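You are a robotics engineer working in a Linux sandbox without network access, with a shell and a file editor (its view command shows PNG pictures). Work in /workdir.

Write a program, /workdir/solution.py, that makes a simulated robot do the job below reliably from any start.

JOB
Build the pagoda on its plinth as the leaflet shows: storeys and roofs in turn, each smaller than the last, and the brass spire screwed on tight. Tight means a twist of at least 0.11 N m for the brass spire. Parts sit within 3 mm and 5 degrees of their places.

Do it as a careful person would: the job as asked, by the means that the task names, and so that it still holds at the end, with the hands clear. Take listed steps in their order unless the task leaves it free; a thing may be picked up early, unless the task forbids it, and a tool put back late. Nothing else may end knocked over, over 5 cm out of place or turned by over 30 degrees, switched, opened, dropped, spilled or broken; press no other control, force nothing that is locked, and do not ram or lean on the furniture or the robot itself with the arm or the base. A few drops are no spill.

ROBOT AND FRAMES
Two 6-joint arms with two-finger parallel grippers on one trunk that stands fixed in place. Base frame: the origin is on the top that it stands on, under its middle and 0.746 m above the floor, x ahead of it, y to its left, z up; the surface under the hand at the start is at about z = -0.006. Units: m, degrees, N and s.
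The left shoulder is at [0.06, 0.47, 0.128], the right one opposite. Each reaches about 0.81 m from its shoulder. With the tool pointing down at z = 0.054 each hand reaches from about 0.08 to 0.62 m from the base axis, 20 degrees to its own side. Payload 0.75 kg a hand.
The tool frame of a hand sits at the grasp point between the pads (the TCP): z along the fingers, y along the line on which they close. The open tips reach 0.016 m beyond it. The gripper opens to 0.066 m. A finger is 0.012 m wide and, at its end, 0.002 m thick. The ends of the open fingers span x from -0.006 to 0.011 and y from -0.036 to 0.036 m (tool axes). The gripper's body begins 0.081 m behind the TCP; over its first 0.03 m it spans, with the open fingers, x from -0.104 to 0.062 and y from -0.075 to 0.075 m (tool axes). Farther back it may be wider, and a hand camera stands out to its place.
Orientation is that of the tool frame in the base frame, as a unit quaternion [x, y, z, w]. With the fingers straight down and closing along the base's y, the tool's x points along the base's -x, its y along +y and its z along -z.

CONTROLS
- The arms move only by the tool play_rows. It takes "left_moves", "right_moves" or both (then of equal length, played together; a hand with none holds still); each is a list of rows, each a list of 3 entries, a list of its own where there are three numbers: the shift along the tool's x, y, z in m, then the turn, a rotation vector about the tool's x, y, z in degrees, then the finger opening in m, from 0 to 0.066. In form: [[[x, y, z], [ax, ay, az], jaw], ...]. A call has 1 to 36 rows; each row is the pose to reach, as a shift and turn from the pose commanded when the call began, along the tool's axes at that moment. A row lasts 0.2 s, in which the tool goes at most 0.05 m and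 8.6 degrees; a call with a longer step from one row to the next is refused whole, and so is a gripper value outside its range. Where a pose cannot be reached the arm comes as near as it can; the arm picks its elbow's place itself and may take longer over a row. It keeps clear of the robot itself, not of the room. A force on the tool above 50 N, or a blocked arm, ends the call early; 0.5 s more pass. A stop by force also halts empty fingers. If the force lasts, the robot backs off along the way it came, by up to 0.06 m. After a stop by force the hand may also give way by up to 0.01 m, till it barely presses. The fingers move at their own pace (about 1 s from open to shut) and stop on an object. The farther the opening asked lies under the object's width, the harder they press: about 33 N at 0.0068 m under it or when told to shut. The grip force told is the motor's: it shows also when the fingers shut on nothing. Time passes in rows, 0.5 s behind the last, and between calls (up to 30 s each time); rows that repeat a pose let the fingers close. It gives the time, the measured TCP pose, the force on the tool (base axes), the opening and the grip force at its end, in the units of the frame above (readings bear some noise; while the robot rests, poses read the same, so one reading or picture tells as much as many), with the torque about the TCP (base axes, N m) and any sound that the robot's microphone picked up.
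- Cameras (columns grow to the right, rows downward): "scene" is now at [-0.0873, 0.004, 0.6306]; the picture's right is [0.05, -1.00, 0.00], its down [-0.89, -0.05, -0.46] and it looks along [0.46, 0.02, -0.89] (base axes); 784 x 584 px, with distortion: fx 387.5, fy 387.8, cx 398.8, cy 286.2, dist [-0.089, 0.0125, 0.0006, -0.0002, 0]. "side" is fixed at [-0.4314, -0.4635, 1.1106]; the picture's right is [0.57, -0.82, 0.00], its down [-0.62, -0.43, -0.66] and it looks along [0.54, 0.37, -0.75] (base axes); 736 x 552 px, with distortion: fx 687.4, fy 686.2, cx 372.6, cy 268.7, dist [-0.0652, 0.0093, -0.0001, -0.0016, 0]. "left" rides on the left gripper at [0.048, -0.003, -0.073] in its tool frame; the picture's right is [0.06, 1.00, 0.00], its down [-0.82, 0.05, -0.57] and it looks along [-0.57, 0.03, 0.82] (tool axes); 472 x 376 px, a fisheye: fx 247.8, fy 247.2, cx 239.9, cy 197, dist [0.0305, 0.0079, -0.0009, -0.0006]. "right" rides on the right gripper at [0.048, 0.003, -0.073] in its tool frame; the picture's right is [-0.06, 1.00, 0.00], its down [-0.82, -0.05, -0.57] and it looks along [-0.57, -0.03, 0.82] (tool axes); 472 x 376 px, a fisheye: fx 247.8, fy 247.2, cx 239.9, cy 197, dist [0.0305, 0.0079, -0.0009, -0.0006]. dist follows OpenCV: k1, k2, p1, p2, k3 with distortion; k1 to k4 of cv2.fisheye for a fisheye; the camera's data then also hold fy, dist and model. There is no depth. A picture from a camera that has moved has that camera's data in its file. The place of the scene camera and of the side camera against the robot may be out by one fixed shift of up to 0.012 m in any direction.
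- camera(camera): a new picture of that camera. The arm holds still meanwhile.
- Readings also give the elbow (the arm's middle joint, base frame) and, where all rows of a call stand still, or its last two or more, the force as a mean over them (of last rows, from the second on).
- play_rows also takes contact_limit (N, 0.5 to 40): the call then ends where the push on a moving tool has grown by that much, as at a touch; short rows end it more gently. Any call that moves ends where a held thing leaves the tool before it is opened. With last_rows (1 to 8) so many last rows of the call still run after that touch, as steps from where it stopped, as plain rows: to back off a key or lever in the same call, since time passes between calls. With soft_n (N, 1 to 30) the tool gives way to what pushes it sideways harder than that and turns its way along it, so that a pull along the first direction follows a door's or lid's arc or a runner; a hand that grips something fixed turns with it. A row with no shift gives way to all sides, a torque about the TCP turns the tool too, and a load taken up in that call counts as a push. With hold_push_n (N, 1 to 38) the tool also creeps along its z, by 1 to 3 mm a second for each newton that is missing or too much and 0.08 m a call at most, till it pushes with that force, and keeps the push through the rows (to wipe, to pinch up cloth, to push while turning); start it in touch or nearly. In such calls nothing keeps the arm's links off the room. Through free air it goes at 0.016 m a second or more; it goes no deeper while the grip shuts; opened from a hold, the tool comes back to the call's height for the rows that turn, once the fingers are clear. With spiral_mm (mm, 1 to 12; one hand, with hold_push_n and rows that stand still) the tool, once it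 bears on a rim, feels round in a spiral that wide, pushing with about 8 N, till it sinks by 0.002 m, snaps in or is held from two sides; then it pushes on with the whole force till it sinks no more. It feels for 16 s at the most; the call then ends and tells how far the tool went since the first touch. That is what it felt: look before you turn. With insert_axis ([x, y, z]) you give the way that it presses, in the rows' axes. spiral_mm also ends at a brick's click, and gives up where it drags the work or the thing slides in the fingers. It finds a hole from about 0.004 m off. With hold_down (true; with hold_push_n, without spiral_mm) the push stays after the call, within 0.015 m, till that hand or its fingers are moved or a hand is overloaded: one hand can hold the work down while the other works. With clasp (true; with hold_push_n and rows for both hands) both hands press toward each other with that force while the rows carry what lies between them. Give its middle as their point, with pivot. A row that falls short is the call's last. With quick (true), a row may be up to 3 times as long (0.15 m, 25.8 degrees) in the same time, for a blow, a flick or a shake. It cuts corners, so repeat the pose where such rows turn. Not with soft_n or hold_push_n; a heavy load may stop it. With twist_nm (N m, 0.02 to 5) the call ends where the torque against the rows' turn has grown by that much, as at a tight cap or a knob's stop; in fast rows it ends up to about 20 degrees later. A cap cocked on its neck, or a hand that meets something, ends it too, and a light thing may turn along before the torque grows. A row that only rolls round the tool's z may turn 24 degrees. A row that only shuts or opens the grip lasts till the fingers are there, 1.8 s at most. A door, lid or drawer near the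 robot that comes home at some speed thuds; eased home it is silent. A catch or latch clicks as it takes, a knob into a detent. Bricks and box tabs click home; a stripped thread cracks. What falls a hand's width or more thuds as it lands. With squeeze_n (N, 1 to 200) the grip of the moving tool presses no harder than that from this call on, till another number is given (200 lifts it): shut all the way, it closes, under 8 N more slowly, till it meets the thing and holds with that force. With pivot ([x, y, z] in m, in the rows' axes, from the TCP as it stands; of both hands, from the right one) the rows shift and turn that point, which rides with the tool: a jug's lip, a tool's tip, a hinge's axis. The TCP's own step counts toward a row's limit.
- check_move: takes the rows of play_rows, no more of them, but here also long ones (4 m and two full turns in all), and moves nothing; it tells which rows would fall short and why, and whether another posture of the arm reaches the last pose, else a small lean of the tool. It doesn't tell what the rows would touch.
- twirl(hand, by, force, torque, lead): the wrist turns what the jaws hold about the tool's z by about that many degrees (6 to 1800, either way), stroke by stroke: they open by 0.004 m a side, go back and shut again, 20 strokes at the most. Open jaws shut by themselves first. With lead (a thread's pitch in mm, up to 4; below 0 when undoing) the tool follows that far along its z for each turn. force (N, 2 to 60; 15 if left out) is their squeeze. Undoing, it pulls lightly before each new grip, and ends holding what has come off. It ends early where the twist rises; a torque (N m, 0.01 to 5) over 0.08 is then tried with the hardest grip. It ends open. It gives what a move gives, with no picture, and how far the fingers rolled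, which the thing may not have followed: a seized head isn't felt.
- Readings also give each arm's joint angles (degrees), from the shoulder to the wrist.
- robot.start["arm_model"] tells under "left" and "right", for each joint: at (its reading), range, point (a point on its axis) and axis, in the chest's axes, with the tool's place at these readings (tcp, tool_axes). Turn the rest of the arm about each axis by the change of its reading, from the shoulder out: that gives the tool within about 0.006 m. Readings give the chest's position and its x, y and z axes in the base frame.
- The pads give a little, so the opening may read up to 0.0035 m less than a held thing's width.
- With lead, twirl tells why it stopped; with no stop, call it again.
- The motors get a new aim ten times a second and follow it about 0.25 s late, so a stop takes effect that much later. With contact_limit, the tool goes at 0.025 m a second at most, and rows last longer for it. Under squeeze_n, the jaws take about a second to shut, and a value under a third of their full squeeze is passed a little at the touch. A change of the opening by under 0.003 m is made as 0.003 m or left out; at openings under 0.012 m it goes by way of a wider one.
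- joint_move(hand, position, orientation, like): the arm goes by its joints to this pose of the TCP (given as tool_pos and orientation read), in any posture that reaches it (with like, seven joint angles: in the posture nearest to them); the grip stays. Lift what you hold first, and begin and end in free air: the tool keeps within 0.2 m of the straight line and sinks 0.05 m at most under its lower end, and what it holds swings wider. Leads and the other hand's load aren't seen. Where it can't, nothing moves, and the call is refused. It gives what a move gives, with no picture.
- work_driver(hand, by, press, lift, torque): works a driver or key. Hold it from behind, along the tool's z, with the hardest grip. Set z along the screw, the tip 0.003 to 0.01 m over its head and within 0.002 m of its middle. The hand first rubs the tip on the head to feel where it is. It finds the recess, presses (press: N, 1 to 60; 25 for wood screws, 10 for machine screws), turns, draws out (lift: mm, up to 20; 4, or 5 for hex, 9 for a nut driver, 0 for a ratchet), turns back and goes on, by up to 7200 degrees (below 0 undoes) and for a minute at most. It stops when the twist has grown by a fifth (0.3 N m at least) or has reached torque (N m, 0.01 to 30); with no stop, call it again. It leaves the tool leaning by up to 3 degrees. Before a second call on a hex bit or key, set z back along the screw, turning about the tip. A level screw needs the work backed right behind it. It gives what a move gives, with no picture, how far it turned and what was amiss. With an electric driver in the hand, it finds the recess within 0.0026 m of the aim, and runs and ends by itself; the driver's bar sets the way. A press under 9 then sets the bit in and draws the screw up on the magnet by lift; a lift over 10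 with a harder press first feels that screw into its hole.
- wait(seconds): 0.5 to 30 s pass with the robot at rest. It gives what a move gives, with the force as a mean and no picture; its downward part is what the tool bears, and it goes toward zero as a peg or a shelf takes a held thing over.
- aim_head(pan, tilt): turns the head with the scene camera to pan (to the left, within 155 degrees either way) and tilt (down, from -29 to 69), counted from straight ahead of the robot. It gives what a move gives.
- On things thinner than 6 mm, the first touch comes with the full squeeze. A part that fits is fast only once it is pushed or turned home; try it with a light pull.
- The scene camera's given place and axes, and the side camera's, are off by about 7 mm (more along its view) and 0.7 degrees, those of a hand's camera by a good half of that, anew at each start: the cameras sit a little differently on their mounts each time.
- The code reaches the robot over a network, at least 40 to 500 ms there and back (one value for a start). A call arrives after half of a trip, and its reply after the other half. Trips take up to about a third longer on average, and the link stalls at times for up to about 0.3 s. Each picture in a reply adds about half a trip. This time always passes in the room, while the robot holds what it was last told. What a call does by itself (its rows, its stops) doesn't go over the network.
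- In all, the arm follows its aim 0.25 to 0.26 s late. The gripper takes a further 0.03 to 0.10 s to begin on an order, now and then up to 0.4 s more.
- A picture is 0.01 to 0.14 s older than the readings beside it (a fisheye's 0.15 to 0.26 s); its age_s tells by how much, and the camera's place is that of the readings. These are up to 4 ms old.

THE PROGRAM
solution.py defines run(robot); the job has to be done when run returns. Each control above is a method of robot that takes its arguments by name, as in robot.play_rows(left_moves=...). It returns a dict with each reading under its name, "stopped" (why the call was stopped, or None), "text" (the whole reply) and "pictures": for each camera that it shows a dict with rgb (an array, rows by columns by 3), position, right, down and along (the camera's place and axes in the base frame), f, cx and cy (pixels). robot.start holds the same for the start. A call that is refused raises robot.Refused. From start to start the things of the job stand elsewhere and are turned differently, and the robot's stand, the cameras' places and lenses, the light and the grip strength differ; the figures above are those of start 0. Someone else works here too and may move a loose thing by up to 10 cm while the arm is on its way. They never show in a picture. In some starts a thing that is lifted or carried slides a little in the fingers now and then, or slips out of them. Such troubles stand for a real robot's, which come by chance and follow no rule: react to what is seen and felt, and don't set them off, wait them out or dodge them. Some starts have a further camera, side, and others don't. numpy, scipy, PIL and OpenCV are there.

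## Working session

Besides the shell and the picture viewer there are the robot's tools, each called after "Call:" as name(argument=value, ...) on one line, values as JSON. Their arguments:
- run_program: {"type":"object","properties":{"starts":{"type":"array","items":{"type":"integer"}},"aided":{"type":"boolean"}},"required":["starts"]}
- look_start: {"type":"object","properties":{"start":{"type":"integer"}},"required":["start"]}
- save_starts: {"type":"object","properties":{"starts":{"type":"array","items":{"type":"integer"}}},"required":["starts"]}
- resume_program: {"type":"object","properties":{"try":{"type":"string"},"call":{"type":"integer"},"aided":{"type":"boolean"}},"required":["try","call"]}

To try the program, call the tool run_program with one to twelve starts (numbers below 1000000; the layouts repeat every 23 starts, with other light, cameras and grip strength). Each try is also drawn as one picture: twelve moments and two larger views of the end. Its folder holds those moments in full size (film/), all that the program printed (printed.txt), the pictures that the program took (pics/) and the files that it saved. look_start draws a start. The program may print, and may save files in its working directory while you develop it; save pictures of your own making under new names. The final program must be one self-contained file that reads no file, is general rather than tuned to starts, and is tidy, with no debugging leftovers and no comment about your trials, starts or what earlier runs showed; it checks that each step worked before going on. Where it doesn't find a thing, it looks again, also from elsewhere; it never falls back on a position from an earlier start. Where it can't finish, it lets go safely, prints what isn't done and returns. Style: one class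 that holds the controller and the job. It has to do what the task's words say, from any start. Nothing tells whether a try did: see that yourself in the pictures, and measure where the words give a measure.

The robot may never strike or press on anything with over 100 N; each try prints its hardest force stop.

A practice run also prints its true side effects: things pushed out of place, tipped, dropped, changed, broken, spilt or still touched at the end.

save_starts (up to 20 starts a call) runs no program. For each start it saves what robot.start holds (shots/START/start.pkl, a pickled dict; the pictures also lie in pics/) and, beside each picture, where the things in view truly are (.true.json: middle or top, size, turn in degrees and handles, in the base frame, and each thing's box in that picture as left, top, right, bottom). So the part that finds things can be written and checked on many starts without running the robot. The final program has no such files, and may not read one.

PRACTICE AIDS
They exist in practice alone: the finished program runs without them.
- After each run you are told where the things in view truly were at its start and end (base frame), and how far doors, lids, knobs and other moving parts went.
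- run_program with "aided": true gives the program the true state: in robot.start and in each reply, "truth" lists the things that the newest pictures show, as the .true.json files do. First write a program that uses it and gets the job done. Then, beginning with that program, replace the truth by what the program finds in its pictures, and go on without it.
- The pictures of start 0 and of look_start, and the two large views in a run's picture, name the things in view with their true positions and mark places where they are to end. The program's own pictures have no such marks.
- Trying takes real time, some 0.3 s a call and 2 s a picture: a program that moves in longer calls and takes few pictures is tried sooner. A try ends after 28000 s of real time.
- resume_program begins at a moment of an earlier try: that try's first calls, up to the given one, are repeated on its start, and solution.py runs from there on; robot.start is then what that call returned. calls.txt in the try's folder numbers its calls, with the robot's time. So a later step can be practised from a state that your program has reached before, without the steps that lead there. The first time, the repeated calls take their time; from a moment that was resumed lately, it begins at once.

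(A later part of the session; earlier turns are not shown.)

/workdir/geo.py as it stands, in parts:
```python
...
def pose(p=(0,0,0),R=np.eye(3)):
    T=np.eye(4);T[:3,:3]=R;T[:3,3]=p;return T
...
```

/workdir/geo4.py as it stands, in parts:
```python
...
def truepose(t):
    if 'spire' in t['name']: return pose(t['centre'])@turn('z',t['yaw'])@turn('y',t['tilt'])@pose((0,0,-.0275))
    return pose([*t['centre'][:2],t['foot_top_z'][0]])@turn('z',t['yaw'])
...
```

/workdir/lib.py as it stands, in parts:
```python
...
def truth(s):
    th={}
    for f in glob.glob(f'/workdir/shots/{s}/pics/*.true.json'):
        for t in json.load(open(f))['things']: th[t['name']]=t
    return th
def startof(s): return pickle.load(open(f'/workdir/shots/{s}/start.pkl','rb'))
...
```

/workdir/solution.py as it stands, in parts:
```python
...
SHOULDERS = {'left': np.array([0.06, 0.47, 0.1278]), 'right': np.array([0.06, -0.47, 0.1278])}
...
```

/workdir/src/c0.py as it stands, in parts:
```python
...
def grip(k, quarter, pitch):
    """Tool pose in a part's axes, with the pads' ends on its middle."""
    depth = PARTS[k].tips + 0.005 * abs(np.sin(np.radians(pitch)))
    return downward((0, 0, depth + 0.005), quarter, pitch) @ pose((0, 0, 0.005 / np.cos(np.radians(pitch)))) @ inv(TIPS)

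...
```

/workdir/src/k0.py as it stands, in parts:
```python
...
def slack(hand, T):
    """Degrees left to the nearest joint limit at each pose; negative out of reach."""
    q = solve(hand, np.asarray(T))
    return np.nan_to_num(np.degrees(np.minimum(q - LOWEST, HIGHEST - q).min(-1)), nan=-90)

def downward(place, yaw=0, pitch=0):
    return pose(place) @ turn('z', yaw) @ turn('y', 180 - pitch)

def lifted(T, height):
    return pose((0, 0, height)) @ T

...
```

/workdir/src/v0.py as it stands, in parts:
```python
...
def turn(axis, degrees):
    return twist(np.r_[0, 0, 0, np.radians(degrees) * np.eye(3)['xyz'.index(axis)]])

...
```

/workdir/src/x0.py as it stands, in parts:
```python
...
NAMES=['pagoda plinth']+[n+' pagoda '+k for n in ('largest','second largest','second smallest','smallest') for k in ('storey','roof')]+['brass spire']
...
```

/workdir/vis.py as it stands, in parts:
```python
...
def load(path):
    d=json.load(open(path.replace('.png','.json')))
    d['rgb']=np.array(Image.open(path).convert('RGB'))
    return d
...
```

```bash
cd /workdir && cat > t12.py <<'E'
from lib import *
for run in ('015_start0','016_start0','013_start0'):
    L=pickle.load(open(f'runs/{run}/log.pkl','rb'))
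    m=99
    for e in L:
        if e[1]=='look': continue
        r=e[3]
        for h in SHOULDERS:
            if h+'_joint angles' in r: m=min(m,r[h+'_joint angles'][3])
        if any('out of reach' in k for k in r): print(run,e[0],{k:v for k,v in r.items() if 'reach' in k or 'joint' in k}); print(r['text'][-600:])
    print(run,'min elbow',m)
st=startof(0);print(st['arm_model']['right'])
E
python3 t12.py; cat runs/020_start0/printed.txt | tail -40; sed -n '/^def exp/,$p' runs/020_start0/solution.py; sed -n '/^def exp/,$p' runs/019_start0/solution.py; tail -30 runs/019_start0/printed.txt
```

```text
015_start0 365 {'left_joint angles': [-0.2, -22.2, 0.0, 102.4, 3.6, 97.9, 0.5], 'right_joint angles': [76.6, 34.0, 0.0, 27.8, -1.5, 125.2, -1.2], 'right hand out of reach, approached as far as the arm can': 'row 3 (row 3: joint 5 at its end (1 is at the shoulder); short by 0.007 m and 0.0 degrees)', "right joints allow a turn about the tool's z of": [170.0, -170.0]}
tion: [-0.621, 0.781, -0.046, -0.041]
right_wrist_force: [0.8, 4.0, 1.4]
right_moment: [0.07, 0.0, 0.03]
right_finger_gap: 0.0208
right_finger_force: 33.0
right_joint angles: [76.6, 34.0, 0.0, 27.8, -1.5, 125.2, -1.2]
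right_elbow: [0.11, -0.2589, 0.3429]
right hand out of reach, approached as far as the arm can: row 3 (row 3: joint 5 at its end (1 is at the shoulder); short by 0.007 m and 0.0 degrees)
right joints allow a turn about the tool's z of: [170.0, -170.0]
chest position: [0.0, -0.0001, 0.1278]
chest axes: [[1.0, 0.0, 0.0], [0.0, 1.0, 0.0], [0.0, 0.0, 1.0]]
head pan, tilt: [0.1, 62.0]
015_start0 min elbow 26.6
016_start0 min elbow 30.0
013_start0 min elbow 52.5
{'at': [52.83, 20.06, 0.0, 65.86, 0.05, 95.42, 52.46], 'range': [[-175.0, 175.0], [-104.0, 70.0], [0.0, 0.0], [2.0, 178.0], [-175.0, 175.0], [-105.0, 126.0], [-175.0, 175.0]], 'point': [[0.06, -0.47, -0.048], [0.06, -0.47, 0.0], [0.06, -0.47, 0.0], [0.156, -0.3434, 0.2614], [0.2765, -0.1844, 0.2756], [0.3368, -0.105, 0.2827], [0.3352, -0.1069, 0.178]], 'axis': [[0.0, 0.0, 1.0], [-0.7969, 0.6042, 0.0], [0.0, 0.0, 0.0], [-0.7969, 0.6042, 0.0], [0.6026, 0.7949, 0.0711], [-0.7969, 0.6041, 0.0009], [-0.0149, -0.0181, -0.9997]], 'slides': [False, False, False, False, False, False, False], 'tcp': [0.3339, -0.1086, 0.0831], 'tool_axes': [[-0.9999, -0.0056, 0.0142], [-0.0059, 0.9998, -0.0181], [-0.0141, -0.0181, -0.9997]]}
418  locate right 9 moved 1.1 0.81 trim 
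422 at q6 -151.3  [-0.04, 0.04, -0.03] [1.0, 7.9, 3.3] [0.1714, -0.0277, 0.282] 0.0398
424 pressed q6 -151.3  [0.0, -0.07, -0.06] [-0.4, -3.6, -0.3] [0.1708, -0.0297, 0.2815] 0.0205
428 turned q6 148.3 true [0. 0. 5.] yaw -50.0 tilt 0 roof 153.0 0 plinth 166.0 [-0.01, -0.04, 0.06] [0.0, -1.2, -0.5] [0.1715, -0.0302, 0.2807] 0.0205
430 open q6 148.4  [0.03, 0.0, 0.04] [-0.5, -2.4, -2.6] [0.1715, -0.0304, 0.2816] 0.0406
436 at q6 -151.1  [-0.06, 0.01, 0.0] [1.8, 8.4, 3.5] [0.1716, -0.0275, 0.2801] 0.0406
438 pressed q6 -151.1  [0.16, -0.07, -0.04] [-1.7, -5.7, 0.5] [0.1713, -0.0292, 0.2808] 0.0216
442 turned q6 148.3 true [ 0. -1.  5.] yaw 12.0 tilt 1 roof 148.0 0 plinth 166.0 [-0.02, 0.05, 0.03] [1.0, 4.2, 6.4] [0.1699, -0.0274, 0.2799] 0.0216
444 open q6 148.8  [0.04, -0.01, 0.0] [-1.0, -3.9, -2.6] [0.1701, -0.0285, 0.2801] 0.0398
449 at q6 -151.2  [-0.04, 0.0, 0.05] [2.5, 7.3, 3.7] [0.1704, -0.028, 0.2805] 0.0398
451 pressed q6 -151.2  [0.05, -0.05, 0.0] [1.6, 2.5, 5.0] [0.1703, -0.0282, 0.28] 0.0216
455 turned q6 148.3 true [0. 0. 4.] yaw 73.0 tilt 0 roof 145.0 0 plinth 166.0 [-0.08, 0.08, 0.09] [1.6, 5.9, 8.5] [0.1704, -0.0292, 0.2789] 0.0216
457 open q6 148.7  [0.05, 0.04, -0.03] [-0.4, -0.9, -0.2] [0.1709, -0.0295, 0.2791] 0.0406
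463 at q6 -151.1  [-0.01, 0.02, 0.0] [1.6, 7.2, 3.7] [0.1712, -0.0285, 0.2785] 0.0406
465 pressed q6 -151.2  [0.16, -0.05, 0.0] [0.0, -0.4, 3.6] [0.1707, -0.0286, 0.2785] 0.0205
469 turned q6 148.5 true [0. 0. 2.] yaw 133.0 tilt 0 roof 144.0 0 plinth 166.0 [0.06, 0.03, 0.05] [0.3, 0.9, 0.0] [0.1706, -0.0289, 0.2783] 0.0205
471 open q6 148.6  [0.04, 0.01, 0.0] [-0.3, -2.2, -2.4] [0.1703, -0.0301, 0.2788] 0.0395
476 at q6 -151.2  [-0.03, 0.04, -0.03] [2.4, 6.7, 3.6] [0.1709, -0.0275, 0.2775] 0.0395
478 pressed q6 -151.2  [0.18, -0.05, 0.0] [0.2, 2.1, 5.2] [0.1707, -0.0286, 0.2777] 0.0221
482 turned q6 148.2 true [0. 0. 2.] yaw -166.0 tilt 1 roof 144.0 1 plinth 166.0 [-0.11, 0.11, 0.05] [1.1, 4.1, 9.4] [0.1704, -0.0284, 0.2766] 0.0221
484 open q6 148.6  [-0.01, -0.03, 0.04] [-0.9, -3.5, -3.5] [0.1701, -0.0302, 0.2798] 0.04
489 at q6 -151.2  [-0.01, 0.05, -0.02] [2.3, 7.2, 3.6] [0.171, -0.0276, 0.2763] 0.04
491 pressed q6 -151.2  [0.16, -0.08, 0.02] [-0.1, -2.1, 1.3] [0.1707, -0.0285, 0.2767] 0.0211
495 turned q6 148.1 true [0. 0. 1.] yaw -104.0 tilt 0 roof 143.0 0 plinth 166.0 [0.2, 0.01, 0.07] [-0.8, -5.1, -0.2] [0.1702, -0.0295, 0.2759] 0.0211
497 open q6 148.7  [-0.07, 0.03, 0.03] [2.7, 8.0, 4.1] [0.1707, -0.0285, 0.2759] 0.04
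503 at q6 -151.1  [-0.02, 0.0, 0.03] [2.1, 6.7, 3.0] [0.1709, -0.0276, 0.2754] 0.04
505 pressed q6 -151.2  [0.2, -0.04, 0.02] [-1.1, -3.5, -0.7] [0.1706, -0.0298, 0.2759] 0.0208
509 turned q6 148.4 true [0. 0. 1.] yaw -44.0 tilt 0 roof 143.0 0 plinth 166.0 [-0.02, 0.04, 0.05] [0.2, 2.2, 2.3] [0.17, -0.0294, 0.275] 0.0208
511 open q6 148.6  [0.03, 0.0, 0.04] [-0.6, -2.0, -2.9] [0.17, -0.0303, 0.275] 0.0398
516 at q6 -151.1  [-0.03, 0.03, 0.01] [1.8, 8.4, 3.2] [0.1714, -0.0279, 0.2754] 0.0398
518 pressed q6 -151.1  [0.12, -0.04, 0.02] [0.6, 0.6, 6.3] [0.1712, -0.0283, 0.2754] 0.0221
   ! 519 play_rows stopped in row 32 (right hand): the torque grew by the amount asked; the commanded pose is now the measured one None
{'stopped': 'stopped in row 32 (right hand): the torque grew by the amount asked; the commanded pose is now the measured one', 'time': 1039.5, 'stopped in row 32 (right hand)': 'the torque grew by the amount asked; the commanded pose is now the measured one'}
520 stop q6 -58.3 true [0. 0. 0.] yaw -136.0 tilt 0 roof 139.0 0 plinth 166.0 [-0.05, 0.09, 0.04] [0.1, 1.2, 3.1] [0.1713, -0.0299, 0.2753] 0.0221
521 wait q6 -58.3  [-0.04, 0.05, 0.09] [0.0, 0.9, 3.1] [0.1713, -0.0299, 0.2753] 0.0221
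523 zero q6 -58.3 true [0. 0. 0.] yaw -136.0 tilt 0 roof 139.0 0 plinth 166.0 [-0.03, 0.07, 0.01] [0.0, 0.6, 3.3] [0.1713, -0.0299, 0.2753] 0.0221
523 end 1042.5
def exp(b):
    h='right';load=b.held[h];A=pose((b.tool(h)@load.pose)[:3,3])
    b.fingers(h,.04);b.held[h]=None;b.places[9]=A
    b.locate(h,9,False);A=pose(b.places[9][:3,3]);yaw=77
    b.play(h,[np.r_[b.aim[h][:5],np.radians(-150)]])
    for s in range(9):
        b.approach(h,A@spire_grip(yaw+150,0),within=.0008);rep(b,h,'at',False)
        b.fingers(h,0);P=bearing(h,b.read[h],8)
        b.play(h,[b.aim[h]+P],rest=3);rep(b,h,'pressed',False);checkpoint(b)
        for i in range(3):
            r=rows(b,h,b.aim[h]+np.outer(np.linspace(3,100,33),R6),twist_nm=.07)
            if r['stopped']:
                print({k:v for k,v in r.items() if not k.startswith(('left','right','chest','text','head','pict','truth'))})
                rep(b,h,'stop');b.note(b.robot.wait(seconds=1));rep(b,h,'wait',False);rows(b,h,[b.aim[h]]*3);rep(b,h,'zero');raise SystemExit
        rep(b,h,'turned')
        b.play(h,[b.aim[h]-P]);b.fingers(h,.04);rep(b,h,'open',False);b.play(h,[b.aim[h]-300*R6]);A=lifted(A,-.001)
MAIN=exp
RESUME="/workdir/runs/019_start0/state416.pkl"
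def exp(b):
    h='right';load=b.held[h]
    for a in range(5):
        offset=b.spire_offset(h)
        if offset[2,3]<.008: break
        b.approach(h,b.tool(h)@load.pose@inv(offset)@pose((0,0,.013),offset[:3,:3])@inv(load.pose),load.pose[:3,3],0.0007)
        b.spire_offset(h)
        b.lower(h,.016,.001)
    checkpoint(b);print(DEV.truth[NAMES[9]])
    for s in range(4):
        while b.aim[h][5]<np.radians(110):
            roll(b,h,50);rep(b,h)
            if np.degrees(b.aim[h]-b.read[h])[5]>3: raise SystemExit
        b.fingers(h,.036);roll(b,h,-250);b.fingers(h,0);checkpoint(b)
MAIN=exp
RESUME="/workdir/runs/016_start0/state384.pkl"
385  spire 0.85 0.68 [ 0.1  0.6 18.3] [0.2 0.1] true [-1.  0. 17.] yaw -109.0 tilt 1 roof 166.0 0 plinth 166.0 [3.2, 8.3, 3.7] [-0.03, 0.01, 0.02]
392  spire 0.85 0.68 [-0.8  1.8 13.7] [-0.  -0.3] true [-2. -1. 12.] yaw -109.0 tilt 0 roof 166.0 0 plinth 166.0 [1.9, 7.8, 3.7] [-0.07, -0.03, 0.0]
400  lower True [1.1, 4.4, 8.6]
401  spire 0.84 0.70 [-1.5  1.7  9.7] [-1.1 -0.1] true [-3. -2.  9.] yaw -109.0 tilt 1 roof 166.0 0 plinth 166.0 [1.1, 4.4, 8.6] [-0.04, 0.02, 0.01]
406  spire 0.84 0.67 [ 1.2  0.3 13.1] [-0.4 -0. ] true [-1.  1. 11.] yaw -109.0 tilt 1 roof 166.0 0 plinth 166.0 [2.7, 7.7, 2.6] [-0.07, -0.01, 0.0]
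415  lower True [2.3, 7.0, 5.2]
416  spire 0.85 0.64 [-0.1 -0.3  7.3] [-1.7 -0.4] true [0. 0. 7.] yaw -109.0 tilt 1 roof 165.0 1 plinth 166.0 [2.3, 7.0, 5.2] [-0.11, 0.06, 0.01]
{'name': 'brass spire', 'centre': [0.163, -0.018, 0.291], 'size': [0.023, 0.023, 0.055], 'yaw': -109.0, 'tilt': 1, 'foot_top_z': [0.263, 0.318]}
418 q6 49.1 lag 0.46 true [ 0. -1.  7.] yaw -159.0 tilt 1 roof 163.0 1 plinth 166.0 [0.07, 0.04, 0.05] [0.3, 0.9, -1.5] [0.1709, -0.029, 0.2814] 0.0218 33.1
420 q6 99.5 lag 0.06 true [-1. -1.  7.] yaw 150.0 tilt 2 roof 158.0 2 plinth 166.0 [0.04, -0.02, 0.04] [-2.0, -5.1, -4.1] [0.1713, -0.0296, 0.282] 0.0218 33.0
422 q6 149.4 lag 0.24 true [ 0. -2.  7.] yaw 101.0 tilt 2 roof 153.0 2 plinth 166.0 [-0.05, 0.01, 0.05] [-0.2, 0.1, -1.1] [0.1714, -0.0295, 0.282] 0.0218 32.8
428 q6 -50.8 lag 0.36 true [ 0. -1.  6.] yaw 52.0 tilt 1 roof 152.0 1 plinth 166.0 [-0.02, 0.03, 0.04] [-1.1, -5.2, 0.7] [0.1723, -0.0302, 0.2826] 0.0211 33.4
430 q6 -0.6 lag 0.20 true [ 0. -1.  7.] yaw 2.0 tilt 2 roof 152.0 2 plinth 166.0 [-0.13, 0.0, 0.04] [0.7, -1.8, 0.8] [0.1722, -0.0305, 0.2826] 0.0211 33.1
432 q6 49.1 lag 0.47 true [-1. -2.  6.] yaw -48.0 tilt 3 roof 153.0 3 plinth 166.0 [-0.05, 0.01, 0.03] [-0.9, -3.4, -0.2] [0.1714, -0.0301, 0.2829] 0.0211 33.2
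434 q6 99.3 lag 0.34 true [-1. -1.  6.] yaw -98.0 tilt 3 roof 153.0 3 plinth 166.0 [-0.08, 0.05, 0.06] [-0.4, 0.2, 0.9] [0.1708, -0.029, 0.2828] 0.0211 33.0
436 q6 149.4 lag 0.15 true [-1. -1.  6.] yaw -148.0 tilt 2 roof 152.0 2 plinth 166.0 [0.06, 0.04, 0.06] [-1.8, -2.3, 0.0] [0.1708, -0.0287, 0.2828] 0.0211 33.0
442 q6 -50.5 lag 0.14 true [ 1. -1.  5.] yaw 164.0 tilt 1 roof 152.0 1 plinth 166.0 [-0.17, -0.06, 0.02] [0.7, -0.8, 2.2] [0.1727, -0.0294, 0.2825] 0.0221 33.2
444 q6 -0.9 lag 0.50 true [ 1. -2.  7.] yaw 114.0 tilt 2 roof 152.0 2 plinth 166.0 [-0.21, 0.02, 0.07] [0.7, 2.2, 4.7] [0.1728, -0.0296, 0.2825] 0.0221 33.6
446 q6 49.4 lag 0.23 true [ 0. -2.  7.] yaw 64.0 tilt 3 roof 152.0 3 plinth 166.0 [-0.15, 0.03, 0.07] [-0.3, -2.4, 0.1] [0.1722, -0.0304, 0.2827] 0.0221 32.6
448 q6 99.4 lag 0.19 true [-1. -2.  6.] yaw 14.0 tilt 3 roof 152.0 3 plinth 166.0 [-0.14, 0.1, 0.03] [-0.7, 0.5, 2.1] [0.1714, -0.0292, 0.2827] 0.0218 32.9
450 q6 149.4 lag 0.15 true [-2. -1.  6.] yaw -36.0 tilt 3 roof 152.0 3 plinth 166.0 [0.06, 0.04, 0.06] [-0.3, -2.3, -0.6] [0.1713, -0.0296, 0.2828] 0.0218 33.2
456 q6 -50.6 lag 0.15 true [ 0. -1.  5.] yaw -84.0 tilt 2 roof 151.0 2 plinth 166.0 [-0.06, 0.01, 0.07] [0.3, 0.4, -0.7] [0.1729, -0.0293, 0.2837] 0.0213 32.3
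458 q6 -0.9 lag 0.49 true [ 0. -2.  6.] yaw -133.0 tilt 2 roof 150.0 2 plinth 166.0 [0.02, 0.03, 0.06] [0.0, -2.8, 0.0] [0.1724, -0.0306, 0.2837] 0.0213 33.0
460 q6 49.1 lag 0.48 true [-1. -2.  6.] yaw 177.0 tilt 3 roof 150.0 3 plinth 166.0 [0.04, 0.0, 0.05] [-1.4, -2.9, 0.2] [0.1725, -0.0303, 0.2835] 0.0213 33.7
462 q6 99.5 lag 0.11 true [-1. -1.  5.] yaw 127.0 tilt 3 roof 150.0 3 plinth 166.0 [-0.02, 0.04, 0.05] [-2.5, -5.2, -0.4] [0.1715, -0.0301, 0.2837] 0.0213 32.9
464 q6 149.4 lag 0.23 true [-1. -1.  5.] yaw 77.0 tilt 3 roof 150.0 3 plinth 166.0 [0.05, 0.02, 0.08] [0.4, 1.5, 0.3] [0.1722, -0.0288, 0.2835] 0.0213 33.0
468 end 787.0
```

```bash
cd /workdir && cat > t13.py <<'E'
from lib import *
def sg(yaw,p): return downward((0,0,0.009+0.009*np.sin(np.radians(p))),yaw,p)@pose((0,0,-0.0105))
for s in range(23):
    P=truepose(truth(s)[NAMES[0]]);top=lifted(P,.031+4*.058)
    h=min(SHOULDERS,key=lambda h:np.linalg.norm((P[:3,3]-SHOULDERS[h])[:2]));out=P[:3,3]-SHOULDERS[h];yaw=np.degrees(np.arctan2(out[1],out[0]))
    A=pose(top[:3,3]);row=[]
    for p in (0,5,10,15,20,25,30):
        sw=[w for w in range(0,151,10) if min(slack(h,[lifted(A,z)@sg(yaw+a,p) for a in np.linspace(-w,w,7) for z in (0,.012)]))>2]
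        m=slack(h,lifted(A,.03)@sg(yaw,p))
        row.append('%4d%s'%(max(sw,default=-1),'*' if m>2 else ' '))
    R=lifted(top,-.028);dk=[]
    for p in (0,10,20,30,36,42):
        dk.append('%4.0f'%max(min(slack(hh,[lifted(R,z)@turn('z',a)@grip(8,q,p) for a,z in ((-22,.012),(18,0),(0,.012))])) for q in (0,90,180,270) for hh in SHOULDERS))
    print('%2d %5s %.3f'%(s,h,np.linalg.norm(out[:2])),P[:2,3],*row,'|',*dk)
E
python3 t13.py
```

```text
 0 right 0.462 [ 0.16 -0.02]  150*  130*  100*  100*  100*   90*   90* |   13   27   40   47   38   29
 1 right 0.250 [ 0.23 -0.28]  150*  150*  150*  150*  150*  130*  120* |   22   27   31   34   34   34
 2 right 0.438 [ 0.21 -0.06]  150*  150*  120*  110*  100*  100*  100* |   16   29   40   47   38   31
 3 right 0.371 [ 0.15 -0.11]  150*  150*  150*  150*  130*  120*  110* |   22   34   45   46   39   31
 4  left 0.298 [0.12 0.18]  150*  150*  150*  150*  150*  140*  120* |   24   33   37   41   42   37
 5  left 0.466 [0.25 0.04]  150   100*   90*   90*   90*   90*   90* |   10   23   32   40   40   32
 6  left 0.416 [0.34 0.16]  150*  150*  150*  120*  110*  110*  100* |   19   26   34   40   37   29
 7  left 0.424 [0.34 0.15]  150*  150*  130*  120*  110*  100*  100* |   17   24   30   36   39   32
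 8  left 0.323 [0.21 0.19]  150*  150*  150*  150*  150*  130*  120* |   24   30   33   36   37   36
 9  left 0.370 [0.13 0.11]  150*  150*  150*  150*  130*  120*  110* |   22   32   43   46   38   33
10 right 0.485 [ 0.22 -0.01]   -1    70    80*   80*   80*   80*   90* |    6   23   36   47   39   29
11  left 0.359 [0.17 0.13]  150*  150*  150*  150*  130*  120*  110* |   22   33   44   47   40   33
12 right 0.478 [ 0.2  -0.01]  150   100*   90*   90*   90*   90*   90* |    9   21   35   49   40   35
13  left 0.470 [0.2  0.02]  150   110*  100*   90*   90*   90*   90* |   10   26   40   47   38   35
14 right 0.500 [ 0.25 -0.01]   -1    -1    40    60*   70*   70*   80* |  -90   15   31   41   41   31
15  left 0.523 [0.3  0.01]   -1    -1    -1    30    50*   60*   60* |  -90  -90   21   39   43   36
16 right 0.421 [ 0.19 -0.07]  150*  150*  150*  120*  110*  110*  100* |   18   30   40   45   37   32
17 right 0.498 [ 0.34 -0.06]   -1    -1    50*   70*   70*   70*   80* |  -90   17   31   41   40   31
18  left 0.486 [0.25 0.02]   -1    70*   80*   80*   80*   80*   90* |    7   24   36   46   38   29
19  left 0.445 [0.25 0.07]  150*  150*  110*  100*  100*  100*  100* |   14   22   28   32   34   36
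20  left 0.483 [0.19 0.  ]   -1    60    70*   80*   80*   80*   80* |    6   20   35   48   39   34
21 right 0.545 [ 0.42 -0.07]   -1    -1    -1    -1    30*   50*   50* |  -90  -90  -90    5   15   23
22 right 0.522 [ 0.4  -0.07]   -1    -1    -1    40*   50*   60*   70* |  -90    0   27   43   41   31
```

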